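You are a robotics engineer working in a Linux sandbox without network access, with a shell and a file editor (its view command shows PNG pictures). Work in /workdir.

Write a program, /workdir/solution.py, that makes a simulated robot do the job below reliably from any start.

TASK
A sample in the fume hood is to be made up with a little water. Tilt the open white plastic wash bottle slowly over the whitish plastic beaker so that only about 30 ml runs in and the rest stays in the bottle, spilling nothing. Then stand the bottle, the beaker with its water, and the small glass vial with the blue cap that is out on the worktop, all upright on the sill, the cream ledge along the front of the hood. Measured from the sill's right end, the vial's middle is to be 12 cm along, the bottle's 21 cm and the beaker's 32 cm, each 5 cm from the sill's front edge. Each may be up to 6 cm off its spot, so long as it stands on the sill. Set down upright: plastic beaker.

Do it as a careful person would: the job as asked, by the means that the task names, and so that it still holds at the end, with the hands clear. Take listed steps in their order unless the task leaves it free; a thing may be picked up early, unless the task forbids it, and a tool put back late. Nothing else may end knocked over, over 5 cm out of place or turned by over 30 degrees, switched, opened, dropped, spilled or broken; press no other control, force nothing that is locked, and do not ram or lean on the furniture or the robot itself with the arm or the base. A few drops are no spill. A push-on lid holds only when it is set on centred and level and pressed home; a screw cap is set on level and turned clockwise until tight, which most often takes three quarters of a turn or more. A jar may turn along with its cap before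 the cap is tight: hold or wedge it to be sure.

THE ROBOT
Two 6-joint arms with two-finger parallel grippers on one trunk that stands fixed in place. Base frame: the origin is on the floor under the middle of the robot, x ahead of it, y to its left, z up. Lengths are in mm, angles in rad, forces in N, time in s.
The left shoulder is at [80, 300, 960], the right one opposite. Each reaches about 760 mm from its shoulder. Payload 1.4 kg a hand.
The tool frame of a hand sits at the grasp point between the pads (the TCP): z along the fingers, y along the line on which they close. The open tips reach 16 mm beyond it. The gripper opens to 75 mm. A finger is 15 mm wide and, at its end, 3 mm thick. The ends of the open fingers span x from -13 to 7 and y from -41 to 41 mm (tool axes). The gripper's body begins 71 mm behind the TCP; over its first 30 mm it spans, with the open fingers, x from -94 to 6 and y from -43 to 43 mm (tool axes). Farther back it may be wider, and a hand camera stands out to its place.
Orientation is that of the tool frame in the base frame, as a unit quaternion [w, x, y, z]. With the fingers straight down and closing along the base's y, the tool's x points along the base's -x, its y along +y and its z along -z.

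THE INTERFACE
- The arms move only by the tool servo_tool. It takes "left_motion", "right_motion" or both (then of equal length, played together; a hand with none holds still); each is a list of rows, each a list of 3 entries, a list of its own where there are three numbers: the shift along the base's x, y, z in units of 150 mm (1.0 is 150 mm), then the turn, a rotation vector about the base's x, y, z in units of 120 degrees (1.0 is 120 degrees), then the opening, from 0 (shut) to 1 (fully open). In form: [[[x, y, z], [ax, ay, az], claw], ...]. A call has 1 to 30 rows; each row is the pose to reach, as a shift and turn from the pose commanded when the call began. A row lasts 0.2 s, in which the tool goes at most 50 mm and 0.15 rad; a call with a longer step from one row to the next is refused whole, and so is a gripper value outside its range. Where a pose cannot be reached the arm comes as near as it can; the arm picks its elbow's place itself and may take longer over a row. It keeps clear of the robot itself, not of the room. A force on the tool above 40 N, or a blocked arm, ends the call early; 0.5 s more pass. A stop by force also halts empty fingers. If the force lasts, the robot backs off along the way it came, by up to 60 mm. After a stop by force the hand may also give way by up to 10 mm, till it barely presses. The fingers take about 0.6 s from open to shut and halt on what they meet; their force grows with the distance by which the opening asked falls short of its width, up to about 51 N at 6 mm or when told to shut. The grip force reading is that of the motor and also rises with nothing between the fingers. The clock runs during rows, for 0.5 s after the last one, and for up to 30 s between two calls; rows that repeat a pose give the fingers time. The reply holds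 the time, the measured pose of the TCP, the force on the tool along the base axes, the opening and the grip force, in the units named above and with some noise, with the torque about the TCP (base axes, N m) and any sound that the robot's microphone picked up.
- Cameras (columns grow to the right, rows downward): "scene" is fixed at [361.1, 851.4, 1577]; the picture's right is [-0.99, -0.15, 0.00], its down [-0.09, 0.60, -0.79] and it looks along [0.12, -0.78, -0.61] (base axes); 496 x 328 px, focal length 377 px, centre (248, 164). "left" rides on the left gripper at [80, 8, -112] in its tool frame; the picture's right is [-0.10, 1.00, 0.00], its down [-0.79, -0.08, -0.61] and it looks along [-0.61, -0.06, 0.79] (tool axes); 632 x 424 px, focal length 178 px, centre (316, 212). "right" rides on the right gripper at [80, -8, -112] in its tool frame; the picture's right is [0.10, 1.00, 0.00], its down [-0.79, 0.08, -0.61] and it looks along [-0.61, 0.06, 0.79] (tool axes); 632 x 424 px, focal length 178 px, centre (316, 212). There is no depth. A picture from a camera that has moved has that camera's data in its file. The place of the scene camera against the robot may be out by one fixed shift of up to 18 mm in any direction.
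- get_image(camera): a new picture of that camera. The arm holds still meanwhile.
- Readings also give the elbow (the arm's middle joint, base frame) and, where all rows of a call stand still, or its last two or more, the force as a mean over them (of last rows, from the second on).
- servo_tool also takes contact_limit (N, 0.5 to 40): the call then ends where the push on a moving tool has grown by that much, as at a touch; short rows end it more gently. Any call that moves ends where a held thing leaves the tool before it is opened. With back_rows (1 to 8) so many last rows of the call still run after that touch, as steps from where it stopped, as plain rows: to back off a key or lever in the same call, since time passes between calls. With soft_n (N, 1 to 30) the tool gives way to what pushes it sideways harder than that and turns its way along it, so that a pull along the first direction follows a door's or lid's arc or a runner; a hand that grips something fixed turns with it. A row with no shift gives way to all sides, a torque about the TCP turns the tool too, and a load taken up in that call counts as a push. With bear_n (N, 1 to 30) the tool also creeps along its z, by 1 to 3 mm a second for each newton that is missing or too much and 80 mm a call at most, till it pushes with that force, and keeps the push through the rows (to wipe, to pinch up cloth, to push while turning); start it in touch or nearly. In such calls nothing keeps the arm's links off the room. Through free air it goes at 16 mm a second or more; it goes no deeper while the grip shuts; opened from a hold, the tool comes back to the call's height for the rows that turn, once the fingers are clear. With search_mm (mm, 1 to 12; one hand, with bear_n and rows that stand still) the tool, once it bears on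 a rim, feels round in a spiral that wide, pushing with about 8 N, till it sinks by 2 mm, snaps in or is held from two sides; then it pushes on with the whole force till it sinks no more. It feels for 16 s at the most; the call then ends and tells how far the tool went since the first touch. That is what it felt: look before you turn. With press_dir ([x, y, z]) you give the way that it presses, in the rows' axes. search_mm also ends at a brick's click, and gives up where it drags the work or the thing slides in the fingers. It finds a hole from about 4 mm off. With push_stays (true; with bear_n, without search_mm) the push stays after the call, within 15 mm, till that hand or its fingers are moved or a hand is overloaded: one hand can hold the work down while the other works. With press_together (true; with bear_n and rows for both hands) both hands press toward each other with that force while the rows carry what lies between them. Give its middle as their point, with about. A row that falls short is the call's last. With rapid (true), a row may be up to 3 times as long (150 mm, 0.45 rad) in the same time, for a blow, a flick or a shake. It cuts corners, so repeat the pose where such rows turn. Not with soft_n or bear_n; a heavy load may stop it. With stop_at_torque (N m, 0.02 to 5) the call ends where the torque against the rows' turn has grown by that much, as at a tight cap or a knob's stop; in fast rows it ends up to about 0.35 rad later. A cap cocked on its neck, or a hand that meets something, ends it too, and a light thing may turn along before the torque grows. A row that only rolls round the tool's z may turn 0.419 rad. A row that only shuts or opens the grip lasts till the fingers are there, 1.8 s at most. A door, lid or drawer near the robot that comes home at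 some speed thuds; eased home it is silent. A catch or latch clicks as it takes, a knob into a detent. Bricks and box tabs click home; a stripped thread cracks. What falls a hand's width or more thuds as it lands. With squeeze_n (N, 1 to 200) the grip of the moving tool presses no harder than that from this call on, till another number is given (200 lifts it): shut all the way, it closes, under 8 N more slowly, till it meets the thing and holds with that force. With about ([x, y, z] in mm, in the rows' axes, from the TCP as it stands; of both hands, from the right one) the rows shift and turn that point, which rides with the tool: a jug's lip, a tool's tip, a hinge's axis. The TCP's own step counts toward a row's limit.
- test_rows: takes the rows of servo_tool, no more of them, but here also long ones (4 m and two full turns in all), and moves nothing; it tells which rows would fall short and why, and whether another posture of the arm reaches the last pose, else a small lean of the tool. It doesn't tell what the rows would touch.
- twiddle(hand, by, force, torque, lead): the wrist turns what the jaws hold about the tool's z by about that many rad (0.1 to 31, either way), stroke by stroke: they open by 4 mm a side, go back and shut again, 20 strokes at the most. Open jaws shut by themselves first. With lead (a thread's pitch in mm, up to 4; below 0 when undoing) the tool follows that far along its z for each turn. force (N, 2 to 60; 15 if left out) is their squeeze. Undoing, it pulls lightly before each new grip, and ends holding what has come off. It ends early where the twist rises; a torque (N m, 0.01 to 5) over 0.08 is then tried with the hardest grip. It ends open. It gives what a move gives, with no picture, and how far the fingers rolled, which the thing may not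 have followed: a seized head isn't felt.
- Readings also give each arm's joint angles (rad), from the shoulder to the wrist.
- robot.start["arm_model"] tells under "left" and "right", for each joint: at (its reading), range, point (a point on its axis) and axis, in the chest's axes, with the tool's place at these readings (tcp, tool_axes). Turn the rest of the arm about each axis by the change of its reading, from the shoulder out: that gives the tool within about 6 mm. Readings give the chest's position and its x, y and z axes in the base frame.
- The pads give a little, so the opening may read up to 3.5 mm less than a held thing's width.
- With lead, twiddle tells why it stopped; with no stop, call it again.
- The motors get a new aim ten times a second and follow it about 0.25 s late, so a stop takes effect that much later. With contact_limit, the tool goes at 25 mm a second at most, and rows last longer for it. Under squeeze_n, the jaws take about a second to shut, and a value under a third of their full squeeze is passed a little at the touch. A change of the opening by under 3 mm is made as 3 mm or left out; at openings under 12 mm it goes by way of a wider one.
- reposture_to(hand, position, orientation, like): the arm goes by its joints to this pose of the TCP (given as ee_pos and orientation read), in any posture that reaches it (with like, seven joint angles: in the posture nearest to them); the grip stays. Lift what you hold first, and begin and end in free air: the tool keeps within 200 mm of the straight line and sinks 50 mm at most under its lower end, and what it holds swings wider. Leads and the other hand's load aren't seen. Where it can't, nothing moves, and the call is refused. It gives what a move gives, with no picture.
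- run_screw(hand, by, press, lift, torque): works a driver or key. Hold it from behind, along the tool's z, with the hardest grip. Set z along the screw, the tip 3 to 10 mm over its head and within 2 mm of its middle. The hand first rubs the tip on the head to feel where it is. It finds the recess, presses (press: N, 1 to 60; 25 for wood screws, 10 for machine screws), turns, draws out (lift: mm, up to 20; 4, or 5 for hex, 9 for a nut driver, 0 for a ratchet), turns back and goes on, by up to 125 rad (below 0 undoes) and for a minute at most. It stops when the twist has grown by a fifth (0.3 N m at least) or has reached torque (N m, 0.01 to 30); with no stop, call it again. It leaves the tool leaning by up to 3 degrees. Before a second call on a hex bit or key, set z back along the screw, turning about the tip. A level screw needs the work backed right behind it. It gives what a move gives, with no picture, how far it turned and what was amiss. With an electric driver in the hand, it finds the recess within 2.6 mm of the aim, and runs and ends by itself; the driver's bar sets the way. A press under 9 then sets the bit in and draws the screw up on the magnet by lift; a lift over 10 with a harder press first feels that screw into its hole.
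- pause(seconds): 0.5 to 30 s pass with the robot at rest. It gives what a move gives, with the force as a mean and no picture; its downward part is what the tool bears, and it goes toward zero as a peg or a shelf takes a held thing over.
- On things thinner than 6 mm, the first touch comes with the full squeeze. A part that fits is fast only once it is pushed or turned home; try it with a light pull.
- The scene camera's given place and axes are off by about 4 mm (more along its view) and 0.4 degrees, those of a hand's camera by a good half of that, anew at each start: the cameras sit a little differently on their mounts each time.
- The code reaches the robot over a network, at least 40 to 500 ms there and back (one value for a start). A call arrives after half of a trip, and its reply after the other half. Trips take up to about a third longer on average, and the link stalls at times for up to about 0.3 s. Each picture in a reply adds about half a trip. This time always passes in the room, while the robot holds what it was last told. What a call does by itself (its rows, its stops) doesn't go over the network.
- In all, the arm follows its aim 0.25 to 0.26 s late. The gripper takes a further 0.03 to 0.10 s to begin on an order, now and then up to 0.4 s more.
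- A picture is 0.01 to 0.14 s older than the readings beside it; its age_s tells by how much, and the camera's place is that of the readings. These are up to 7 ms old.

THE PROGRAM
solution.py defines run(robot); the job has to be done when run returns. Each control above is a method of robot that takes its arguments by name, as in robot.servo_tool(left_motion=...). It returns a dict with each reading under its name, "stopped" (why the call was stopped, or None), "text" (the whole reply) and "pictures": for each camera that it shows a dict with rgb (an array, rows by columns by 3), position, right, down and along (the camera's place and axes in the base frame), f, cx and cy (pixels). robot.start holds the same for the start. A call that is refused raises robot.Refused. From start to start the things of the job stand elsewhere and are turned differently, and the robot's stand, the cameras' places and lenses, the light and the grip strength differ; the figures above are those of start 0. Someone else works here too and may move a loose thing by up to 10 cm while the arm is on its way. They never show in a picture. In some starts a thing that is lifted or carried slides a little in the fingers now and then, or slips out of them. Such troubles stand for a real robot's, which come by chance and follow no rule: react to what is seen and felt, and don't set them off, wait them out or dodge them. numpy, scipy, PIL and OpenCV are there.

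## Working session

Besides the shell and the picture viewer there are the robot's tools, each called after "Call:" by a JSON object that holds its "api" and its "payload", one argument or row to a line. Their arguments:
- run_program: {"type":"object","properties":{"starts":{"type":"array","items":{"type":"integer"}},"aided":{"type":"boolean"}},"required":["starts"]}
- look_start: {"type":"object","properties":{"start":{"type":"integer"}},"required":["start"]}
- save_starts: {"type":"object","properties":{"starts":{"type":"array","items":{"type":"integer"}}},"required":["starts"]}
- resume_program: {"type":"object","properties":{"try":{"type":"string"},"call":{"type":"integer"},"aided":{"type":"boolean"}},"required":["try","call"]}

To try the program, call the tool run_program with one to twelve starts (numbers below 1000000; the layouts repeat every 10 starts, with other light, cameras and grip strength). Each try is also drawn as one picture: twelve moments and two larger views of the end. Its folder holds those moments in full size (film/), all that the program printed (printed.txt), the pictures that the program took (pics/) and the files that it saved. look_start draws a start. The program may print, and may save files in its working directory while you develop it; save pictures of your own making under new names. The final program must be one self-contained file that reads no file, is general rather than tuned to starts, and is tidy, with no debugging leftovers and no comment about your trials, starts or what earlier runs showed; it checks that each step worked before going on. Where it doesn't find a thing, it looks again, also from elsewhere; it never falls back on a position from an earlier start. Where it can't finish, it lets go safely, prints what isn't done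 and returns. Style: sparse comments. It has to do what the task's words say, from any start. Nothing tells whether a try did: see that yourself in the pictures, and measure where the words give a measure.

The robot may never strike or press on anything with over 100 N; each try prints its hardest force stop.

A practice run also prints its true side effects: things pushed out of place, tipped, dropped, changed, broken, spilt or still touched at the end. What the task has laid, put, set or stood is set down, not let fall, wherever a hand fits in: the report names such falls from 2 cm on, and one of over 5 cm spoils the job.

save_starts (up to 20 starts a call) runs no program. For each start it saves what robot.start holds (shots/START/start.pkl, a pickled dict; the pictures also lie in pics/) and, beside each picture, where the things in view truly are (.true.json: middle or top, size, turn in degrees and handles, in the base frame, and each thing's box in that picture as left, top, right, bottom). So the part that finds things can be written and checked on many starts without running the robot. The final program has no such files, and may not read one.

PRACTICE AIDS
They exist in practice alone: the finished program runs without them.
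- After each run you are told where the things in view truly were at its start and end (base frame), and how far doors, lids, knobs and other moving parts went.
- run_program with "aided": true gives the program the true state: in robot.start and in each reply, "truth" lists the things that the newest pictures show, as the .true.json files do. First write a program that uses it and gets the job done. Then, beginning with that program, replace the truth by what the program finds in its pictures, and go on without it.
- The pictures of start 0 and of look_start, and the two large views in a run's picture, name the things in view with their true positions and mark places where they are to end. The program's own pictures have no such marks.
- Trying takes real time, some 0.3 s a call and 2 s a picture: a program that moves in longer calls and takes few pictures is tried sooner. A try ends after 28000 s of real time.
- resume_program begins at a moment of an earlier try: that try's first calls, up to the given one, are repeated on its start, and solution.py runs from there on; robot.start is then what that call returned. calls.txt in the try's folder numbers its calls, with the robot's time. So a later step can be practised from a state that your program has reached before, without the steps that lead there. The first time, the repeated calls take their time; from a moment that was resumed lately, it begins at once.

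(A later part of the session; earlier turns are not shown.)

Call:
{"api": "run_program", "payload": {
  "starts": [4000,4111,4222,4333,4444,4555,4666,4777,4888,4999,5106,5212]
}}

```text
start 4000: the program ran to its end; ended at 265 s after 133 calls; force stops 0; side effects: none; picture: runs/021_start4000/film.png
truly, at the start (base frame, mm): wash bottle middle [648.0, -154.0, 960.0], turned -90.0 degrees; plastic beaker middle [637.0, 36.0, 946.0], turned -90.0 degrees; hood sill top [564.0, 150.0, 918.0], turned -90.0 degrees; sample vial middle [720.0, -140.0, 936.0], turned -90.0 degrees; pink sill note middle [548.0, 371.0, 917.0], turned -90.0 degrees; steel cannula middle [556.0, 425.0, 923.0], turned -83.0 degrees; mantle plug middle [489.0, -343.0, 944.0], turned -90.0 degrees; mantle socket switch middle [491.0, -310.0, 959.0], turned to 6.5 degrees (shut -8.0, open 8.0); stirrer knob middle [631.0, 448.0, 919.0], turned to 120.0 degrees (shut 0.0, open 240.0); desiccator tube middle [602.0, -213.0, 848.0]; water feed hose middle [685.0, 186.0, 997.0]; nitrogen knob middle [465.0, -328.0, 1177.0], turned to 0.0 degrees (shut 0.0, open 180.0); blue retort stand middle [728.0, 215.0, 1166.0], turned -90.0 degrees; mantle cord middle [567.0, -18.0, 850.0]; heating mantle middle [745.0, 397.0, 976.0], turned -90.0 degrees; three-neck flask middle [745.0, 397.0, 1011.0], turned -90.0 degrees
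truly, at the end (base frame, mm): wash bottle middle [558.0, -60.0, 981.0], turned -86.0 degrees; plastic beaker middle [562.0, 27.0, 965.0], turned -116.0 degrees; hood sill top [564.0, 150.0, 918.0], turned -90.0 degrees; sample vial middle [556.0, -139.0, 958.0], turned -90.0 degrees; blue cap middle [556.0, -139.0, 991.0], turned -90.0 degrees; nitrogen knob middle [465.0, -328.0, 1177.0], turned to 0.0 degrees (shut 0.0, open 180.0); mantle socket switch middle [491.0, -310.0, 959.0], turned to -4.3 degrees (shut -8.0, open 8.0); pink sill note middle [548.0, 371.0, 917.0], turned -90.0 degrees; steel cannula middle [556.0, 425.0, 923.0], turned -83.0 degrees; mantle plug middle [489.0, -343.0, 944.0], turned -90.0 degrees; water feed hose middle [685.0, 186.0, 997.0]; mantle cord middle [567.0, -18.0, 850.0]; desiccator tube middle [602.0, -213.0, 848.0]; blue retort stand middle [728.0, 215.0, 1166.0], turned -90.0 degrees; red marker middle [697.0, -45.0, 903.0], turned -92.0 degrees; stirrer knob middle [631.0, 448.0, 919.0], turned to 120.0 degrees (shut 0.0, open 240.0)
truly, parts that move: mantle socket switch turns from -8 (shut) to 8 (open) degrees: 6.5 at the start, -9.9 to 12.1 on the way, -4.3 at the end; stirrer knob turns from 0 (shut) to 240 (open) degrees: 120 at the start, 120 to 120 on the way, 120 at the end; nitrogen knob turns from 0 (shut) to 180 (open) degrees: 0 at the start, 0 to 0 on the way, 0 at the end; desiccator stopcock turns from 0 (shut) to 90 (open) degrees: 0 at the start, 0 to 0 on the way, 0 at the end; side clamp screw turns from 0 (shut) to 180 (open) degrees: 0 at the start, 0 to 0 on the way, 0 at the end; mantle plus key slides from 0 (shut) to 2 (open) mm: -0 at the start, -0 to -0 on the way, -0 at the end; side clamp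 slides from -143 (shut) to 352 (open) mm: -0 at the start, -0 to -0 on the way, -0 at the end; mantle minus key slides from 0 (shut) to 2 (open) mm: -0 at the start, -0 to -0 on the way, -0 at the end
Done, with about 30 ml in the beaker.

start 4111: the program ran to its end; ended at 341 s after 162 calls; force stops 0; side effects: none; picture: runs/021_start4111/film.png
truly, at the start (base frame, mm): wash bottle middle [652.0, -135.0, 960.0], turned 86.0 degrees; plastic beaker middle [637.0, 36.0, 946.0], turned -90.0 degrees; hood sill top [564.0, 150.0, 918.0], turned -90.0 degrees; sample vial middle [720.0, -140.0, 936.0], turned -90.0 degrees; pink sill note middle [548.0, 371.0, 917.0], turned -90.0 degrees; steel cannula middle [556.0, 425.0, 923.0], turned -83.0 degrees; mantle plug middle [489.0, -343.0, 944.0], turned -90.0 degrees; mantle socket switch middle [491.0, -310.0, 959.0], turned to 6.5 degrees (shut -8.0, open 8.0); mantle plus key middle [635.0, 352.0, 935.0], slid to -0.0 (shut 0.0, open 2.0); stirrer knob middle [631.0, 448.0, 919.0], turned to 120.0 degrees (shut 0.0, open 240.0); desiccator tube middle [602.0, -213.0, 848.0]; water feed hose middle [685.0, 186.0, 997.0]; nitrogen knob middle [465.0, -328.0, 1177.0], turned to 0.0 degrees (shut 0.0, open 180.0); blue retort stand middle [728.0, 215.0, 1166.0], turned -90.0 degrees; mantle cord middle [567.0, -18.0, 850.0]; heating mantle middle [745.0, 397.0, 976.0], turned -90.0 degrees
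truly, at the end (base frame, mm): wash bottle middle [558.0, -49.0, 981.0], turned 90.0 degrees; plastic beaker middle [567.0, 33.0, 965.0], turned -125.0 degrees; hood sill top [564.0, 150.0, 918.0], turned -90.0 degrees; sample vial middle [556.0, -137.0, 958.0], turned -89.0 degrees; blue cap middle [556.0, -137.0, 991.0], turned -89.0 degrees; nitrogen knob middle [465.0, -328.0, 1177.0], turned to 0.0 degrees (shut 0.0, open 180.0); mantle socket switch middle [491.0, -310.0, 959.0], turned to 0.7 degrees (shut -8.0, open 8.0); pink sill note middle [548.0, 371.0, 917.0], turned -90.0 degrees; steel cannula middle [556.0, 425.0, 923.0], turned -83.0 degrees; mantle plug middle [489.0, -343.0, 944.0], turned -90.0 degrees; water feed hose middle [685.0, 186.0, 997.0]; mantle cord middle [567.0, -18.0, 850.0]; desiccator tube middle [602.0, -213.0, 848.0]; blue retort stand middle [728.0, 215.0, 1166.0], turned -90.0 degrees; stirrer knob middle [631.0, 448.0, 919.0], turned to 120.0 degrees (shut 0.0, open 240.0); red marker middle [697.0, -45.0, 903.0], turned -92.0 degrees
truly, parts that move: mantle socket switch turns from -8 (shut) to 8 (open) degrees: 6.5 at the start, -13.7 to 10 on the way, 0.7 at the end; mantle plus key slides from 0 (shut) to 2 (open) mm: -0 at the start, -0 to -0 on the way, -0 at the end; stirrer knob turns from 0 (shut) to 240 (open) degrees: 120 at the start, 120 to 120 on the way, 120 at the end; nitrogen knob turns from 0 (shut) to 180 (open) degrees: 0 at the start, 0 to 0 on the way, 0 at the end; desiccator stopcock turns from 0 (shut) to 90 (open) degrees: 0 at the start, 0 to 0 on the way, 0 at the end; side clamp screw turns from 0 (shut) to 180 (open) degrees: 0 at the start, 0 to 0 on the way, 0 at the end; side clamp slides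 from -143 (shut) to 352 (open) mm: -0 at the start, -0 to -0 on the way, -0 at the end; mantle minus key slides from 0 (shut) to 2 (open) mm: -0 at the start, -0 to -0 on the way, -0 at the end
Done, with about 30 ml in the beaker.

start 4222: the program ran to its end; ended at 277 s after 130 calls; force stops 0; side effects: none; picture: runs/021_start4222/film.png
truly, at the start (base frame, mm): wash bottle middle [548.0, -104.0, 960.0], turned -90.0 degrees; plastic beaker middle [537.0, 86.0, 946.0], turned -90.0 degrees; hood sill top [464.0, 200.0, 918.0], turned -90.0 degrees; sample vial middle [620.0, -90.0, 936.0], turned -90.0 degrees; pink sill note middle [448.0, 421.0, 917.0], turned -90.0 degrees; steel cannula middle [456.0, 475.0, 923.0], turned -83.0 degrees; mantle plug middle [389.0, -293.0, 944.0], turned -90.0 degrees; mantle socket switch middle [391.0, -260.0, 959.0], turned to 2.0 degrees (shut -8.0, open 8.0); nitrogen knob middle [365.0, -278.0, 1177.0], turned to 0.0 degrees (shut 0.0, open 180.0); water feed hose middle [585.0, 236.0, 997.0]; blue retort stand middle [628.0, 265.0, 1166.0], turned -90.0 degrees; rubber septum middle [646.0, 412.0, 1066.0], turned -90.0 degrees; large joint clip middle [637.0, 447.0, 1069.0], turned -90.0 degrees; mantle cord middle [467.0, 32.0, 850.0]; foil collar middle [645.0, 447.0, 1045.0], turned -90.0 degrees; three-neck flask middle [645.0, 447.0, 1011.0], turned -90.0 degrees
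truly, at the end (base frame, mm): wash bottle middle [456.0, -8.0, 981.0], turned -85.0 degrees; plastic beaker middle [469.0, 79.0, 965.0], turned -129.0 degrees; hood sill top [464.0, 200.0, 918.0], turned -90.0 degrees; sample vial middle [448.0, -96.0, 958.0], turned -78.0 degrees; blue cap middle [448.0, -96.0, 991.0], turned -78.0 degrees; nitrogen knob middle [365.0, -278.0, 1177.0], turned to 0.0 degrees (shut 0.0, open 180.0); mantle socket switch middle [391.0, -260.0, 959.0], turned to -0.0 degrees (shut -8.0, open 8.0); pink sill note middle [448.0, 421.0, 917.0], turned -90.0 degrees; steel cannula middle [456.0, 475.0, 923.0], turned -83.0 degrees; mantle plug middle [389.0, -293.0, 944.0], turned -90.0 degrees; water feed hose middle [585.0, 236.0, 997.0]; mantle cord middle [467.0, 32.0, 850.0]; desiccator tube middle [502.0, -163.0, 848.0]; blue retort stand middle [628.0, 265.0, 1166.0], turned -90.0 degrees; stirrer knob middle [531.0, 498.0, 919.0], turned to 120.0 degrees (shut 0.0, open 240.0); rubber septum middle [646.0, 412.0, 1066.0], turned -90.0 degrees
truly, parts that move: mantle socket switch turns from -8 (shut) to 8 (open) degrees: 2 at the start, -9.4 to 12.9 on the way, -0 at the end; nitrogen knob turns from 0 (shut) to 180 (open) degrees: 0 at the start, 0 to 0 on the way, 0 at the end; stirrer knob turns from 0 (shut) to 240 (open) degrees: 120 at the start, 120 to 120 on the way, 120 at the end; mantle plus key slides from 0 (shut) to 2 (open) mm: -0 at the start, -0 to -0 on the way, -0 at the end; side clamp screw turns from 0 (shut) to 180 (open) degrees: 0 at the start, 0 to 0 on the way, 0 at the end; mantle minus key slides from 0 (shut) to 2 (open) mm: -0 at the start, -0 to -0 on the way, -0 at the end; side clamp slides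 from -143 (shut) to 352 (open) mm: -0 at the start, -0 to -0 on the way, -0 at the end; mantle heat key slides from 0 (shut) to 2 (open) mm: -0 at the start, -0 to -0 on the way, -0 at the end
Done, with about 30 ml in the beaker.

start 4333: the program ran to its end; ended at 332 s after 151 calls; force stops 0; side effects: none; picture: runs/021_start4333/film.png
truly, at the start (base frame, mm): wash bottle middle [548.0, -154.0, 960.0], turned -90.0 degrees; plastic beaker middle [537.0, 36.0, 946.0], turned -90.0 degrees; hood sill top [464.0, 150.0, 918.0], turned -90.0 degrees; sample vial middle [620.0, -140.0, 936.0], turned -90.0 degrees; pink sill note middle [448.0, 371.0, 917.0], turned -90.0 degrees; steel cannula middle [456.0, 425.0, 923.0], turned -83.0 degrees; nitrogen knob middle [365.0, -328.0, 1177.0], turned to 0.0 degrees (shut 0.0, open 180.0); water feed hose middle [585.0, 186.0, 997.0]; large joint clip middle [637.0, 397.0, 1069.0], turned -90.0 degrees; blue retort stand middle [628.0, 215.0, 1166.0], turned -90.0 degrees; foil collar middle [645.0, 397.0, 1045.0], turned -90.0 degrees; three-neck flask middle [645.0, 397.0, 1011.0], turned -90.0 degrees; small joint clip middle [639.0, 432.0, 1064.0], turned -90.0 degrees; heating mantle middle [645.0, 397.0, 976.0], turned -90.0 degrees; rubber vacuum hose middle [571.0, 501.0, 1183.0]; side clamp jaw middle [674.0, 298.0, 1072.0], slid to -0.0 (shut -5.0, open 9.0)
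truly, at the end (base frame, mm): wash bottle middle [457.0, -56.0, 981.0], turned -89.0 degrees; plastic beaker middle [466.0, 32.0, 965.0], turned -118.0 degrees; hood sill top [464.0, 150.0, 918.0], turned -90.0 degrees; sample vial middle [453.0, -143.0, 958.0], turned -87.0 degrees; blue cap middle [453.0, -143.0, 991.0], turned -87.0 degrees; nitrogen knob middle [365.0, -328.0, 1177.0], turned to 0.0 degrees (shut 0.0, open 180.0); mantle socket switch middle [391.0, -310.0, 959.0], turned to 1.4 degrees (shut -8.0, open 8.0); pink sill note middle [448.0, 371.0, 917.0], turned -90.0 degrees; steel cannula middle [456.0, 425.0, 923.0], turned -83.0 degrees; mantle plug middle [389.0, -343.0, 944.0], turned -90.0 degrees; water feed hose middle [585.0, 186.0, 997.0]; mantle cord middle [467.0, -18.0, 850.0]; desiccator tube middle [502.0, -213.0, 848.0]; stirrer knob middle [531.0, 448.0, 919.0], turned to 120.0 degrees (shut 0.0, open 240.0); blue retort stand middle [628.0, 215.0, 1166.0], turned -90.0 degrees; red marker middle [597.0, -45.0, 903.0], turned -92.0 degrees
truly, parts that move: nitrogen knob turns from 0 (shut) to 180 (open) degrees: 0 at the start, 0 to 0 on the way, 0 at the end; side clamp jaw slides from -5 (shut) to 9 (open) mm: -0 at the start, -0 to -0 on the way, -0 at the end; mantle socket switch turns from -8 (shut) to 8 (open) degrees: 5 at the start, -10.9 to 11.3 on the way, 1.4 at the end; stirrer knob turns from 0 (shut) to 240 (open) degrees: 120 at the start, 120 to 120 on the way, 120 at the end; mantle plus key slides from 0 (shut) to 2 (open) mm: -0 at the start, -0 to -0 on the way, -0 at the end; desiccator stopcock turns from 0 (shut) to 90 (open) degrees: 0 at the start, 0 to 0 on the way, 0 at the end; side clamp screw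 turns from 0 (shut) to 180 (open) degrees: 0 at the start, 0 to 0 on the way, 0 at the end; mantle minus key slides from 0 (shut) to 2 (open) mm: -0 at the start, -0 to -0 on the way, -0 at the end
dose: the right arm stopped in row 8 (right hand): the held thing left the tool; the commanded pose is now the measured one
Done, with about 28 ml in the beaker.

start 4444: the program ran to its end; ended at 273 s after 135 calls; force stops 0; side effects: none; picture: runs/021_start4444/film.png
truly, at the start (base frame, mm): wash bottle middle [598.0, -154.0, 960.0], turned -90.0 degrees; plastic beaker middle [587.0, 36.0, 946.0], turned -90.0 degrees; hood sill top [514.0, 150.0, 918.0], turned -90.0 degrees; sample vial middle [670.0, -140.0, 936.0], turned -90.0 degrees; pink sill note middle [498.0, 371.0, 917.0], turned -90.0 degrees; steel cannula middle [506.0, 425.0, 923.0], turned -83.0 degrees; mantle socket switch middle [441.0, -310.0, 959.0], turned to 3.4 degrees (shut -8.0, open 8.0); mantle plug middle [439.0, -343.0, 944.0], turned -90.0 degrees; mantle minus key middle [585.0, 352.0, 922.0], slid to -0.0 (shut 0.0, open 2.0); stirrer knob middle [581.0, 448.0, 919.0], turned to 120.0 degrees (shut 0.0, open 240.0); desiccator tube middle [552.0, -213.0, 848.0]; water feed hose middle [635.0, 186.0, 997.0]; blue retort stand middle [678.0, 215.0, 1166.0], turned -90.0 degrees; mantle cord middle [517.0, -18.0, 850.0]; heating mantle middle [695.0, 397.0, 976.0], turned -90.0 degrees; nitrogen knob middle [415.0, -328.0, 1177.0], turned to 0.0 degrees (shut 0.0, open 180.0)
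truly, at the end (base frame, mm): wash bottle middle [507.0, -60.0, 981.0], turned -87.0 degrees; plastic beaker middle [515.0, 32.0, 965.0], turned -114.0 degrees; hood sill top [514.0, 150.0, 918.0], turned -90.0 degrees; sample vial middle [508.0, -143.0, 958.0], turned -90.0 degrees; blue cap middle [508.0, -143.0, 991.0], turned -90.0 degrees; nitrogen knob middle [415.0, -328.0, 1177.0], turned to 0.0 degrees (shut 0.0, open 180.0); mantle socket switch middle [441.0, -310.0, 959.0], turned to 2.4 degrees (shut -8.0, open 8.0); pink sill note middle [498.0, 371.0, 917.0], turned -90.0 degrees; steel cannula middle [506.0, 425.0, 923.0], turned -83.0 degrees; mantle plug middle [439.0, -343.0, 944.0], turned -90.0 degrees; water feed hose middle [635.0, 186.0, 997.0]; mantle cord middle [517.0, -18.0, 850.0]; desiccator tube middle [552.0, -213.0, 848.0]; blue retort stand middle [678.0, 215.0, 1166.0], turned -90.0 degrees; stirrer knob middle [581.0, 448.0, 919.0], turned to 120.0 degrees (shut 0.0, open 240.0); red marker middle [647.0, -45.0, 903.0], turned -92.0 degrees
truly, parts that move: mantle socket switch turns from -8 (shut) to 8 (open) degrees: 3.4 at the start, -13.5 to 11.9 on the way, 2.4 at the end; mantle minus key slides from 0 (shut) to 2 (open) mm: -0 at the start, -0 to -0 on the way, -0 at the end; stirrer knob turns from 0 (shut) to 240 (open) degrees: 120 at the start, 120 to 120 on the way, 120 at the end; nitrogen knob turns from 0 (shut) to 180 (open) degrees: 0 at the start, 0 to 0 on the way, 0 at the end; desiccator stopcock turns from 0 (shut) to 90 (open) degrees: 0 at the start, 0 to 0 on the way, 0 at the end; side clamp screw turns from 0 (shut) to 180 (open) degrees: 0 at the start, 0 to 0 on the way, 0 at the end; mantle plus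 key slides from 0 (shut) to 2 (open) mm: -0 at the start, -0 to -0 on the way, -0 at the end; side clamp slides from -143 (shut) to 352 (open) mm: -0 at the start, -0 to -0 on the way, -0 at the end
Done, with about 30 ml in the beaker.

start 4555: the program ran to its end; ended at 255 s after 129 calls; force stops 0; side effects: none; picture: runs/021_start4555/film.png
truly, at the start (base frame, mm): wash bottle middle [548.0, -104.0, 960.0], turned -90.0 degrees; plastic beaker middle [537.0, 86.0, 946.0], turned -90.0 degrees; hood sill top [464.0, 200.0, 918.0], turned -90.0 degrees; sample vial middle [620.0, -90.0, 936.0], turned -90.0 degrees; pink sill note middle [448.0, 421.0, 917.0], turned -90.0 degrees; steel cannula middle [456.0, 475.0, 923.0], turned -83.0 degrees; mantle plug middle [389.0, -293.0, 944.0], turned -90.0 degrees; mantle socket switch middle [391.0, -260.0, 959.0], turned to 7.6 degrees (shut -8.0, open 8.0); water feed hose middle [585.0, 236.0, 997.0]; stirrer knob middle [531.0, 498.0, 919.0], turned to 120.0 degrees (shut 0.0, open 240.0); blue retort stand middle [628.0, 265.0, 1166.0], turned -90.0 degrees; rubber septum middle [646.0, 412.0, 1066.0], turned -90.0 degrees; large joint clip middle [637.0, 447.0, 1069.0], turned -90.0 degrees; mantle cord middle [467.0, 32.0, 850.0]; foil collar middle [645.0, 447.0, 1045.0], turned -90.0 degrees; three-neck flask middle [645.0, 447.0, 1011.0], turned -90.0 degrees
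truly, at the end (base frame, mm): wash bottle middle [457.0, -8.0, 981.0], turned -90.0 degrees; plastic beaker middle [465.0, 78.0, 965.0], turned -114.0 degrees; hood sill top [464.0, 200.0, 918.0], turned -90.0 degrees; sample vial middle [450.0, -93.0, 958.0], turned -85.0 degrees; blue cap middle [450.0, -93.0, 991.0], turned -85.0 degrees; nitrogen knob middle [365.0, -278.0, 1177.0], turned to 0.0 degrees (shut 0.0, open 180.0); mantle socket switch middle [391.0, -260.0, 959.0], turned to -0.0 degrees (shut -8.0, open 8.0); pink sill note middle [448.0, 421.0, 917.0], turned -90.0 degrees; steel cannula middle [456.0, 475.0, 923.0], turned -83.0 degrees; mantle plug middle [389.0, -293.0, 944.0], turned -90.0 degrees; water feed hose middle [585.0, 236.0, 997.0]; mantle cord middle [467.0, 32.0, 850.0]; desiccator tube middle [502.0, -163.0, 848.0]; blue retort stand middle [628.0, 265.0, 1166.0], turned -90.0 degrees; stirrer knob middle [531.0, 498.0, 919.0], turned to 120.0 degrees (shut 0.0, open 240.0); red marker middle [597.0, 5.0, 903.0], turned -92.0 degrees
truly, parts that move: mantle socket switch turns from -8 (shut) to 8 (open) degrees: 7.6 at the start, -12.5 to 10.8 on the way, -0 at the end; stirrer knob turns from 0 (shut) to 240 (open) degrees: 120 at the start, 120 to 120 on the way, 120 at the end; nitrogen knob turns from 0 (shut) to 180 (open) degrees: 0 at the start, 0 to 0 on the way, 0 at the end; mantle plus key slides from 0 (shut) to 2 (open) mm: -0 at the start, -0 to -0 on the way, -0 at the end; desiccator stopcock turns from 0 (shut) to 90 (open) degrees: 0 at the start, 0 to 0 on the way, 0 at the end; side clamp screw turns from 0 (shut) to 180 (open) degrees: 0 at the start, 0 to 0 on the way, 0 at the end; side clamp slides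 from -143 (shut) to 352 (open) mm: -0 at the start, -0 to -0 on the way, -0 at the end; mantle minus key slides from 0 (shut) to 2 (open) mm: -0 at the start, -0 to -0 on the way, -0 at the end
Done, with about 30 ml in the beaker.

start 4666: the program ran to its end; ended at 292 s after 129 calls; force stops 0; side effects: none; picture: runs/021_start4666/film.png
truly, at the start (base frame, mm): wash bottle middle [548.0, -154.0, 960.0], turned -90.0 degrees; plastic beaker middle [537.0, 36.0, 946.0], turned -90.0 degrees; hood sill top [464.0, 150.0, 918.0], turned -90.0 degrees; sample vial middle [620.0, -140.0, 936.0], turned -90.0 degrees; pink sill note middle [448.0, 371.0, 917.0], turned -90.0 degrees; mantle plug middle [389.0, -343.0, 944.0], turned -90.0 degrees; steel cannula middle [456.0, 425.0, 923.0], turned -83.0 degrees; mantle socket switch middle [391.0, -310.0, 959.0], turned to 2.8 degrees (shut -8.0, open 8.0); nitrogen knob middle [365.0, -328.0, 1177.0], turned to 0.0 degrees (shut 0.0, open 180.0); stirrer knob middle [531.0, 448.0, 919.0], turned to 120.0 degrees (shut 0.0, open 240.0); water feed hose middle [585.0, 186.0, 997.0]; large joint clip middle [637.0, 397.0, 1069.0], turned -90.0 degrees; blue retort stand middle [628.0, 215.0, 1166.0], turned -90.0 degrees; foil collar middle [645.0, 397.0, 1045.0], turned -90.0 degrees; three-neck flask middle [645.0, 397.0, 1011.0], turned -90.0 degrees; small joint clip middle [639.0, 432.0, 1064.0], turned -90.0 degrees
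truly, at the end (base frame, mm): wash bottle middle [453.0, -62.0, 981.0], turned -81.0 degrees; plastic beaker middle [466.0, 28.0, 965.0], turned -130.0 degrees; hood sill top [464.0, 150.0, 918.0], turned -90.0 degrees; sample vial middle [456.0, -142.0, 958.0], turned -86.0 degrees; blue cap middle [456.0, -142.0, 991.0], turned -86.0 degrees; nitrogen knob middle [365.0, -328.0, 1177.0], turned to 0.0 degrees (shut 0.0, open 180.0); mantle socket switch middle [391.0, -310.0, 959.0], turned to 7.5 degrees (shut -8.0, open 8.0); pink sill note middle [448.0, 371.0, 917.0], turned -90.0 degrees; steel cannula middle [456.0, 425.0, 923.0], turned -83.0 degrees; mantle plug middle [389.0, -343.0, 944.0], turned -90.0 degrees; water feed hose middle [585.0, 186.0, 997.0]; mantle cord middle [467.0, -18.0, 850.0]; desiccator tube middle [502.0, -213.0, 848.0]; blue retort stand middle [628.0, 215.0, 1166.0], turned -90.0 degrees; stirrer knob middle [531.0, 448.0, 919.0], turned to 120.0 degrees (shut 0.0, open 240.0); rubber septum middle [646.0, 362.0, 1066.0], turned -90.0 degrees
truly, parts that move: mantle socket switch turns from -8 (shut) to 8 (open) degrees: 2.8 at the start, -10.5 to 12.1 on the way, 7.5 at the end; nitrogen knob turns from 0 (shut) to 180 (open) degrees: 0 at the start, 0 to 0 on the way, 0 at the end; stirrer knob turns from 0 (shut) to 240 (open) degrees: 120 at the start, 120 to 120 on the way, 120 at the end; mantle plus key slides from 0 (shut) to 2 (open) mm: -0 at the start, -0 to -0 on the way, -0 at the end; desiccator stopcock turns from 0 (shut) to 90 (open) degrees: 0 at the start, 0 to 0 on the way, 0 at the end; side clamp screw turns from 0 (shut) to 180 (open) degrees: 0 at the start, 0 to 0 on the way, 0 at the end; mantle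 minus key slides from 0 (shut) to 2 (open) mm: -0 at the start, -0 to -0 on the way, -0 at the end; side clamp slides from -143 (shut) to 352 (open) mm: -0 at the start, -0 to -0 on the way, -0 at the end
Done, with about 27 ml in the beaker.

start 4777: the program ran to its end; ended at 286 s after 131 calls; force stops 0; side effects: none; picture: runs/021_start4777/film.png
truly, at the start (base frame, mm): wash bottle middle [598.0, -154.0, 960.0], turned -90.0 degrees; plastic beaker middle [587.0, 36.0, 946.0], turned -90.0 degrees; hood sill top [514.0, 150.0, 918.0], turned -90.0 degrees; sample vial middle [670.0, -140.0, 936.0], turned -90.0 degrees; pink sill note middle [498.0, 371.0, 917.0], turned -90.0 degrees; steel cannula middle [506.0, 425.0, 923.0], turned -83.0 degrees; mantle socket switch middle [441.0, -310.0, 959.0], turned to 0.8 degrees (shut -8.0, open 8.0); mantle plug middle [439.0, -343.0, 944.0], turned -90.0 degrees; mantle minus key middle [585.0, 352.0, 922.0], slid to -0.0 (shut 0.0, open 2.0); mantle plus key middle [585.0, 352.0, 935.0], slid to -0.0 (shut 0.0, open 2.0); stirrer knob middle [581.0, 448.0, 919.0], turned to 120.0 degrees (shut 0.0, open 240.0); desiccator tube middle [552.0, -213.0, 848.0]; water feed hose middle [635.0, 186.0, 997.0]; blue retort stand middle [678.0, 215.0, 1166.0], turned -90.0 degrees; mantle cord middle [517.0, -18.0, 850.0]; nitrogen knob middle [415.0, -328.0, 1177.0], turned to 0.0 degrees (shut 0.0, open 180.0)
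truly, at the end (base frame, mm): wash bottle middle [503.0, -53.0, 981.0], turned -89.0 degrees; plastic beaker middle [516.0, 33.0, 965.0], turned -138.0 degrees; hood sill top [514.0, 150.0, 918.0], turned -90.0 degrees; sample vial middle [503.0, -141.0, 958.0], turned -89.0 degrees; blue cap middle [503.0, -141.0, 991.0], turned -89.0 degrees; nitrogen knob middle [415.0, -328.0, 1177.0], turned to 0.0 degrees (shut 0.0, open 180.0); mantle socket switch middle [441.0, -310.0, 959.0], turned to -0.0 degrees (shut -8.0, open 8.0); pink sill note middle [498.0, 371.0, 917.0], turned -90.0 degrees; steel cannula middle [506.0, 425.0, 923.0], turned -83.0 degrees; mantle plug middle [439.0, -343.0, 944.0], turned -90.0 degrees; water feed hose middle [635.0, 186.0, 997.0]; mantle cord middle [517.0, -18.0, 850.0]; desiccator tube middle [552.0, -213.0, 848.0]; stirrer knob middle [581.0, 448.0, 919.0], turned to 120.0 degrees (shut 0.0, open 240.0); blue retort stand middle [678.0, 215.0, 1166.0], turned -90.0 degrees; rubber septum middle [696.0, 362.0, 1066.0], turned -90.0 degrees
truly, parts that move: mantle socket switch turns from -8 (shut) to 8 (open) degrees: 0.8 at the start, -10.8 to 9.1 on the way, -0 at the end; mantle minus key slides from 0 (shut) to 2 (open) mm: -0 at the start, -0 to -0 on the way, -0 at the end; mantle plus key slides from 0 (shut) to 2 (open) mm: -0 at the start, -0 to -0 on the way, -0 at the end; stirrer knob turns from 0 (shut) to 240 (open) degrees: 120 at the start, 120 to 120 on the way, 120 at the end; nitrogen knob turns from 0 (shut) to 180 (open) degrees: 0 at the start, 0 to 0 on the way, 0 at the end; desiccator stopcock turns from 0 (shut) to 90 (open) degrees: 0 at the start, 0 to 0 on the way, 0 at the end; side clamp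 screw turns from 0 (shut) to 180 (open) degrees: 0 at the start, 0 to 0 on the way, 0 at the end; side clamp slides from -143 (shut) to 352 (open) mm: -0 at the start, -0 to -0 on the way, -0 at the end
Done, with about 31 ml in the beaker.

start 4888: the program ran to its end; ended at 291 s after 128 calls; force stops 0; side effects: none; picture: runs/021_start4888/film.png
truly, at the start (base frame, mm): wash bottle middle [548.0, -154.0, 960.0], turned -90.0 degrees; plastic beaker middle [537.0, 36.0, 946.0], turned -90.0 degrees; hood sill top [464.0, 150.0, 918.0], turned -90.0 degrees; sample vial middle [620.0, -140.0, 936.0], turned -90.0 degrees; pink sill note middle [448.0, 371.0, 917.0], turned -90.0 degrees; mantle plug middle [389.0, -343.0, 944.0], turned -90.0 degrees; steel cannula middle [456.0, 425.0, 923.0], turned -83.0 degrees; mantle socket switch middle [391.0, -310.0, 959.0], turned to 7.5 degrees (shut -8.0, open 8.0); nitrogen knob middle [365.0, -328.0, 1177.0], turned to 0.0 degrees (shut 0.0, open 180.0); water feed hose middle [585.0, 186.0, 997.0]; blue retort stand middle [628.0, 215.0, 1166.0], turned -90.0 degrees; foil collar middle [645.0, 397.0, 1045.0], turned -90.0 degrees; three-neck flask middle [645.0, 397.0, 1011.0], turned -90.0 degrees; small joint clip middle [639.0, 432.0, 1064.0], turned -90.0 degrees; heating mantle middle [645.0, 397.0, 976.0], turned -90.0 degrees; rubber vacuum hose middle [571.0, 501.0, 1183.0]
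truly, at the end (base frame, mm): wash bottle middle [459.0, -57.0, 981.0], turned -86.0 degrees; plastic beaker middle [466.0, 28.0, 965.0], turned -122.0 degrees; hood sill top [464.0, 150.0, 918.0], turned -90.0 degrees; sample vial middle [460.0, -137.0, 958.0], turned -86.0 degrees; blue cap middle [460.0, -137.0, 991.0], turned -86.0 degrees; nitrogen knob middle [365.0, -328.0, 1177.0], turned to 0.0 degrees (shut 0.0, open 180.0); mantle socket switch middle [391.0, -310.0, 959.0], turned to 4.1 degrees (shut -8.0, open 8.0); pink sill note middle [448.0, 371.0, 917.0], turned -90.0 degrees; steel cannula middle [456.0, 425.0, 923.0], turned -83.0 degrees; mantle plug middle [389.0, -343.0, 944.0], turned -90.0 degrees; water feed hose middle [585.0, 186.0, 997.0]; mantle cord middle [467.0, -18.0, 850.0]; desiccator tube middle [502.0, -213.0, 848.0]; stirrer knob middle [531.0, 448.0, 919.0], turned to 120.0 degrees (shut 0.0, open 240.0); blue retort stand middle [628.0, 215.0, 1166.0], turned -90.0 degrees; red marker middle [597.0, -45.0, 903.0], turned -92.0 degrees
truly, parts that move: mantle socket switch turns from -8 (shut) to 8 (open) degrees: 7.5 at the start, -9 to 11.4 on the way, 4.1 at the end; nitrogen knob turns from 0 (shut) to 180 (open) degrees: 0 at the start, 0 to 0 on the way, 0 at the end; hood light switch turns from -8 (shut) to 8 (open) degrees: 8 at the start, 8 to 8 on the way, 8 at the end; hood fan switch turns from -8 (shut) to 8 (open) degrees: 8 at the start, 8 to 8 on the way, 8 at the end; stirrer knob turns from 0 (shut) to 240 (open) degrees: 120 at the start, 120 to 120 on the way, 120 at the end; mantle plus key slides from 0 (shut) to 2 (open) mm: -0 at the start, -0 to -0 on the way, -0 at the end; desiccator stopcock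 turns from 0 (shut) to 90 (open) degrees: 0 at the start, 0 to 0 on the way, 0 at the end; side clamp screw turns from 0 (shut) to 180 (open) degrees: 0 at the start, 0 to 0 on the way, 0 at the end
Done, with about 29 ml in the beaker.

start 4999: the program ran to its end; ended at 258 s after 129 calls; force stops 0; side effects: none; picture: runs/021_start4999/film.png
truly, at the start (base frame, mm): wash bottle middle [598.0, -154.0, 960.0], turned -90.0 degrees; plastic beaker middle [587.0, 36.0, 946.0], turned -90.0 degrees; hood sill top [514.0, 150.0, 918.0], turned -90.0 degrees; sample vial middle [670.0, -140.0, 936.0], turned -90.0 degrees; pink sill note middle [498.0, 371.0, 917.0], turned -90.0 degrees; steel cannula middle [506.0, 425.0, 923.0], turned -83.0 degrees; mantle socket switch middle [441.0, -310.0, 959.0], turned to -1.6 degrees (shut -8.0, open 8.0); mantle plug middle [439.0, -343.0, 944.0], turned -90.0 degrees; stirrer knob middle [581.0, 448.0, 919.0], turned to 120.0 degrees (shut 0.0, open 240.0); desiccator tube middle [552.0, -213.0, 848.0]; water feed hose middle [635.0, 186.0, 997.0]; blue retort stand middle [678.0, 215.0, 1166.0], turned -90.0 degrees; mantle cord middle [517.0, -18.0, 850.0]; heating mantle middle [695.0, 397.0, 976.0], turned -90.0 degrees; nitrogen knob middle [415.0, -328.0, 1177.0], turned to 0.0 degrees (shut 0.0, open 180.0); three-neck flask middle [695.0, 397.0, 1011.0], turned -90.0 degrees
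truly, at the end (base frame, mm): wash bottle middle [506.0, -62.0, 981.0], turned -86.0 degrees; plastic beaker middle [515.0, 25.0, 965.0], turned -118.0 degrees; hood sill top [514.0, 150.0, 918.0], turned -90.0 degrees; sample vial middle [511.0, -140.0, 958.0], turned -87.0 degrees; blue cap middle [511.0, -140.0, 991.0], turned -87.0 degrees; nitrogen knob middle [415.0, -328.0, 1177.0], turned to 0.0 degrees (shut 0.0, open 180.0); mantle socket switch middle [441.0, -310.0, 959.0], turned to -3.6 degrees (shut -8.0, open 8.0); pink sill note middle [498.0, 371.0, 917.0], turned -90.0 degrees; steel cannula middle [506.0, 425.0, 923.0], turned -83.0 degrees; mantle plug middle [439.0, -343.0, 944.0], turned -90.0 degrees; water feed hose middle [635.0, 186.0, 997.0]; mantle cord middle [517.0, -18.0, 850.0]; desiccator tube middle [552.0, -213.0, 848.0]; blue retort stand middle [678.0, 215.0, 1166.0], turned -90.0 degrees; red marker middle [647.0, -45.0, 903.0], turned -92.0 degrees; stirrer knob middle [581.0, 448.0, 919.0], turned to 120.0 degrees (shut 0.0, open 240.0)
truly, parts that move: mantle socket switch turns from -8 (shut) to 8 (open) degrees: -1.6 at the start, -9.9 to 11.1 on the way, -3.6 at the end; stirrer knob turns from 0 (shut) to 240 (open) degrees: 120 at the start, 120 to 120 on the way, 120 at the end; nitrogen knob turns from 0 (shut) to 180 (open) degrees: 0 at the start, 0 to 0 on the way, 0 at the end; desiccator stopcock turns from 0 (shut) to 90 (open) degrees: 0 at the start, 0 to 0 on the way, 0 at the end; side clamp screw turns from 0 (shut) to 180 (open) degrees: 0 at the start, 0 to 0 on the way, 0 at the end; mantle plus key slides from 0 (shut) to 2 (open) mm: -0 at the start, -0 to -0 on the way, -0 at the end; side clamp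 slides from -143 (shut) to 352 (open) mm: -0 at the start, -0 to -0 on the way, -0 at the end; mantle minus key slides from 0 (shut) to 2 (open) mm: -0 at the start, -0 to -0 on the way, -0 at the end
Done, with about 30 ml in the beaker.

start 5106: the program ran to its end; ended at 276 s after 128 calls; force stops 0; side effects: none; picture: runs/021_start5106/film.png
truly, at the start (base frame, mm): wash bottle middle [548.0, -154.0, 960.0], turned -90.0 degrees; plastic beaker middle [537.0, 36.0, 946.0], turned -90.0 degrees; hood sill top [464.0, 150.0, 918.0], turned -90.0 degrees; sample vial middle [620.0, -140.0, 936.0], turned -90.0 degrees; pink sill note middle [448.0, 371.0, 917.0], turned -90.0 degrees; mantle plug middle [389.0, -343.0, 944.0], turned -90.0 degrees; steel cannula middle [456.0, 425.0, 923.0], turned -83.0 degrees; nitrogen knob middle [365.0, -328.0, 1177.0], turned to 0.0 degrees (shut 0.0, open 180.0); water feed hose middle [585.0, 186.0, 997.0]; large joint clip middle [637.0, 397.0, 1069.0], turned -90.0 degrees; blue retort stand middle [628.0, 215.0, 1166.0], turned -90.0 degrees; foil collar middle [645.0, 397.0, 1045.0], turned -90.0 degrees; three-neck flask middle [645.0, 397.0, 1011.0], turned -90.0 degrees; small joint clip middle [639.0, 432.0, 1064.0], turned -90.0 degrees; heating mantle middle [645.0, 397.0, 976.0], turned -90.0 degrees; rubber vacuum hose middle [571.0, 501.0, 1183.0]
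truly, at the end (base frame, mm): wash bottle middle [456.0, -60.0, 981.0], turned -87.0 degrees; plastic beaker middle [464.0, 27.0, 965.0], turned -122.0 degrees; hood sill top [464.0, 150.0, 918.0], turned -90.0 degrees; sample vial middle [457.0, -140.0, 958.0], turned -86.0 degrees; blue cap middle [457.0, -140.0, 991.0], turned -86.0 degrees; nitrogen knob middle [365.0, -328.0, 1177.0], turned to 0.0 degrees (shut 0.0, open 180.0); mantle socket switch middle [391.0, -310.0, 959.0], turned to 1.4 degrees (shut -8.0, open 8.0); pink sill note middle [448.0, 371.0, 917.0], turned -90.0 degrees; steel cannula middle [456.0, 425.0, 923.0], turned -83.0 degrees; mantle plug middle [389.0, -343.0, 944.0], turned -90.0 degrees; water feed hose middle [585.0, 186.0, 997.0]; mantle cord middle [467.0, -18.0, 850.0]; desiccator tube middle [502.0, -213.0, 848.0]; blue retort stand middle [628.0, 215.0, 1166.0], turned -90.0 degrees; stirrer knob middle [531.0, 448.0, 919.0], turned to 120.0 degrees (shut 0.0, open 240.0); red marker middle [597.0, -45.0, 903.0], turned -92.0 degrees
truly, parts that move: nitrogen knob turns from 0 (shut) to 180 (open) degrees: 0 at the start, 0 to 0 on the way, 0 at the end; hood light switch turns from -8 (shut) to 8 (open) degrees: 8 at the start, 8 to 8 on the way, 8 at the end; hood fan switch turns from -8 (shut) to 8 (open) degrees: 8 at the start, 8 to 8 on the way, 8 at the end; mantle socket switch turns from -8 (shut) to 8 (open) degrees: -1.7 at the start, -11.6 to 13.6 on the way, 1.4 at the end; stirrer knob turns from 0 (shut) to 240 (open) degrees: 120 at the start, 120 to 120 on the way, 120 at the end; mantle plus key slides from 0 (shut) to 2 (open) mm: -0 at the start, -0 to -0 on the way, -0 at the end; side clamp screw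 turns from 0 (shut) to 180 (open) degrees: 0 at the start, 0 to 0 on the way, 0 at the end; side clamp slides from -143 (shut) to 352 (open) mm: -0 at the start, -0 to -0 on the way, -0 at the end
Done, with about 33 ml in the beaker.

start 5212: the program ran to its end; ended at 372 s after 154 calls; force stops 0; side effects: none; picture: runs/021_start5212/film.png
truly, at the start (base frame, mm): wash bottle middle [548.0, -104.0, 960.0], turned -90.0 degrees; plastic beaker middle [537.0, 86.0, 946.0], turned -90.0 degrees; hood sill top [464.0, 200.0, 918.0], turned -90.0 degrees; sample vial middle [620.0, -90.0, 936.0], turned -90.0 degrees; pink sill note middle [448.0, 421.0, 917.0], turned -90.0 degrees; steel cannula middle [456.0, 475.0, 923.0], turned -83.0 degrees; mantle plug middle [389.0, -293.0, 944.0], turned -90.0 degrees; mantle socket switch middle [391.0, -260.0, 959.0], turned to 0.7 degrees (shut -8.0, open 8.0); nitrogen knob middle [365.0, -278.0, 1177.0], turned to 0.0 degrees (shut 0.0, open 180.0); water feed hose middle [585.0, 236.0, 997.0]; stirrer knob middle [531.0, 498.0, 919.0], turned to 120.0 degrees (shut 0.0, open 240.0); blue retort stand middle [628.0, 265.0, 1166.0], turned -90.0 degrees; rubber septum middle [646.0, 412.0, 1066.0], turned -90.0 degrees; large joint clip middle [637.0, 447.0, 1069.0], turned -90.0 degrees; mantle cord middle [467.0, 32.0, 850.0]; foil collar middle [645.0, 447.0, 1045.0], turned -90.0 degrees
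truly, at the end (base frame, mm): wash bottle middle [457.0, -8.0, 981.0], turned -91.0 degrees; plastic beaker middle [465.0, 81.0, 965.0], turned -119.0 degrees; hood sill top [464.0, 200.0, 918.0], turned -90.0 degrees; sample vial middle [457.0, -90.0, 958.0], turned -77.0 degrees; blue cap middle [457.0, -90.0, 991.0], turned -77.0 degrees; nitrogen knob middle [365.0, -278.0, 1177.0], turned to 0.0 degrees (shut 0.0, open 180.0); mantle socket switch middle [391.0, -260.0, 959.0], turned to -1.1 degrees (shut -8.0, open 8.0); pink sill note middle [448.0, 421.0, 917.0], turned -90.0 degrees; steel cannula middle [456.0, 475.0, 923.0], turned -83.0 degrees; mantle plug middle [389.0, -293.0, 944.0], turned -90.0 degrees; water feed hose middle [585.0, 236.0, 997.0]; mantle cord middle [467.0, 32.0, 850.0]; desiccator tube middle [502.0, -163.0, 848.0]; blue retort stand middle [628.0, 265.0, 1166.0], turned -90.0 degrees; stirrer knob middle [531.0, 498.0, 919.0], turned to 120.0 degrees (shut 0.0, open 240.0); red marker middle [597.0, 5.0, 903.0], turned -92.0 degrees
truly, parts that move: mantle socket switch turns from -8 (shut) to 8 (open) degrees: 0.7 at the start, -10.7 to 12.1 on the way, -1.1 at the end; nitrogen knob turns from 0 (shut) to 180 (open) degrees: 0 at the start, 0 to 0 on the way, 0 at the end; stirrer knob turns from 0 (shut) to 240 (open) degrees: 120 at the start, 120 to 120 on the way, 120 at the end; mantle plus key slides from 0 (shut) to 2 (open) mm: -0 at the start, -0 to -0 on the way, -0 at the end; desiccator stopcock turns from 0 (shut) to 90 (open) degrees: 0 at the start, 0 to 0 on the way, 0 at the end; side clamp screw turns from 0 (shut) to 180 (open) degrees: 0 at the start, 0 to 0 on the way, 0 at the end; side clamp slides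 from -143 (shut) to 352 (open) mm: -0 at the start, -0 to -0 on the way, -0 at the end; mantle minus key slides from 0 (shut) to 2 (open) mm: -0 at the start, -0 to -0 on the way, -0 at the end
dose: the right arm stopped in row 7 (right hand): the held thing left the tool; the commanded pose is now the measured one
Done, with about 28 ml in the beaker.
```

```bash
cd /workdir; cat dev/t74.py; cat dev/t73.py; ls runs/021_start4333/pics | head -24 | tr '\n' ' '; cat runs/021_start4333/pics/$(ls runs/021_start4333/pics | grep json | sed -n 9p); echo; sed -n 14,26p runs/021_start4333/calls.txt | tr '\n' ';'; echo; sed -n 14,28p runs/021_start5212/calls.txt | tr '\n' ';'
```

```text
exec(open('/workdir/dev/loc.py').read())
import os,re
from scipy.ndimage import gaussian_filter1d as g1
def depth(v,f,a):
    f,a,sc=BEAKER.fit(v,f,UP,4,0.5)
    front=unit(np.cross(np.cross(a,v.eye-f),a))
    th=np.radians(np.linspace(-35,35,40)); z=np.arange(-4,30,0.1)
    P=f+(28.2*rot(th[:,None]*a)@front)[None]+z[:,None,None]*a
    w=np.median(np.log(sample(v.smooth,v.pixels(P)).mean(2)+5),1)
    d=g1(w,3,order=1); top=z[np.argmin(np.where((z>8)&(z<26),d,0))]
    return top,z[np.argmax(np.where((z>0)&(z<7),d,-1))],f[2],sc
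if __name__=='__main__':
  for d in sorted(sum([glob.glob('/workdir/runs/%s_*'%r) for r in sys.argv[1:]],[])):
    L=load(os.path.basename(d))
    es=[e for e in L if e['cam']=='left' and e['tag'] in('','put_down') and e['fits'] and e['fits'][-1][0]=='beaker']
    r=np.array([depth(view(e),*e['fits'][-1][1:3]) for e in es])
    s=open(d+'/printed.txt').read()
    print(d.split('start')[1].ljust(5),'prog',re.search(r'about (\d+)',s).group(1),'top',r[:,0],'bot',r[:,1],'ml %.1f'%((np.median(r[:,0])-2.7)*2.5),'|',' '.join(re.findall(r'[vt] [\d.]+',s)))
exec(open('/workdir/dev/loc.py').read())
import os,re
ims=[]
for d in sorted(sum([glob.glob('/workdir/runs/%s_*'%r) for r in sys.argv[1:]],[])):
    L=load(os.path.basename(d))
    es=[e for e in L if e['cam']=='left' and e['tag']=='' and e['fits'] and e['fits'][-1][0]=='beaker']
    e=es[-1]; v=view(e); _,f,a,sc=e['fits'][-1]
    f,a,sc=BEAKER.fit(v,f,UP,4,0.5)
    front=unit(np.cross(np.cross(a,v.eye-f),a))
    th=np.radians(np.linspace(-75,75,90)); z=np.arange(40,-4,-0.25)
    out=28.2*rot(th[:,None]*a)@front
    P=f+out[None]+z[:,None,None]*a
    w=sample(v.smooth,v.pixels(P)).mean(2)
    lo,hi=np.percentile(w[:140],[1,99]); im=np.clip((w-lo)/(hi-lo+1)*230+10,0,255).astype(np.uint8)
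    im=cv2.cvtColor(cv2.resize(im,(150,176)),cv2.COLOR_GRAY2BGR); im=cv2.copyMakeBorder(im,14,2,22,2,0)
    for h in (0,10,20,30): y=14+int((40-h)*4); cv2.line(im,(16,y),(26,y),(0,255,255),1); cv2.putText(im,str(h),(0,y+4),0,.35,(0,255,255),1)
    ml=re.search(r'about (\d+)',open(d+'/printed.txt').read()).group(1)
    cv2.putText(im,'%s: %s ml'%(d.split('start')[1],ml),(24,11),0,.42,(0,255,0),1); ims.append(im)
mont(ims,8,'/workdir/v/a.png')
000_left.json 000_left.png 000_right.json 000_right.png 000_scene.json 000_scene.png 005_right.json 005_right.png 006_left.json 006_left.png 009_right.json 009_right.png 012_right.json 012_right.png 014_right.json 014_right.png 017_right.json 017_right.png 020_right.json 020_right.png 025_right.json 025_right.png 027_right.json 027_right.png {"position": [381.0, -192.6, 962.0], "right": [-0.2073, 0.9711, -0.1179], "down": [-0.2013, 0.0755, 0.9766], "along": [0.9574, 0.2262, 0.1799], "f": 178.3, "cx": 316.0, "cy": 212.0, "age_s": 0.039}
14 34.4 s servo_tool;15 34.7 s get_image;16 36.9 s servo_tool;17 39.0 s servo_tool;18 41.8 s servo_tool;19 42.0 s get_image;20 44.9 s pause;21 45.1 s get_image;22 49.3 s servo_tool;23 51.1 s pause;24 52.8 s pause;25 54.6 s servo_tool;26 56.3 s servo_tool;
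14 38.1 s servo_tool;15 38.6 s get_image;16 41.1 s servo_tool;17 43.4 s servo_tool;18 46.4 s servo_tool;19 46.8 s get_image;20 50.0 s pause;21 50.4 s get_image;22 54.5 s servo_tool;23 56.4 s pause;24 58.4 s pause;25 60.4 s servo_tool;26 62.3 s servo_tool;27 66.5 s servo_tool;28 69.5 s servo_tool;
```

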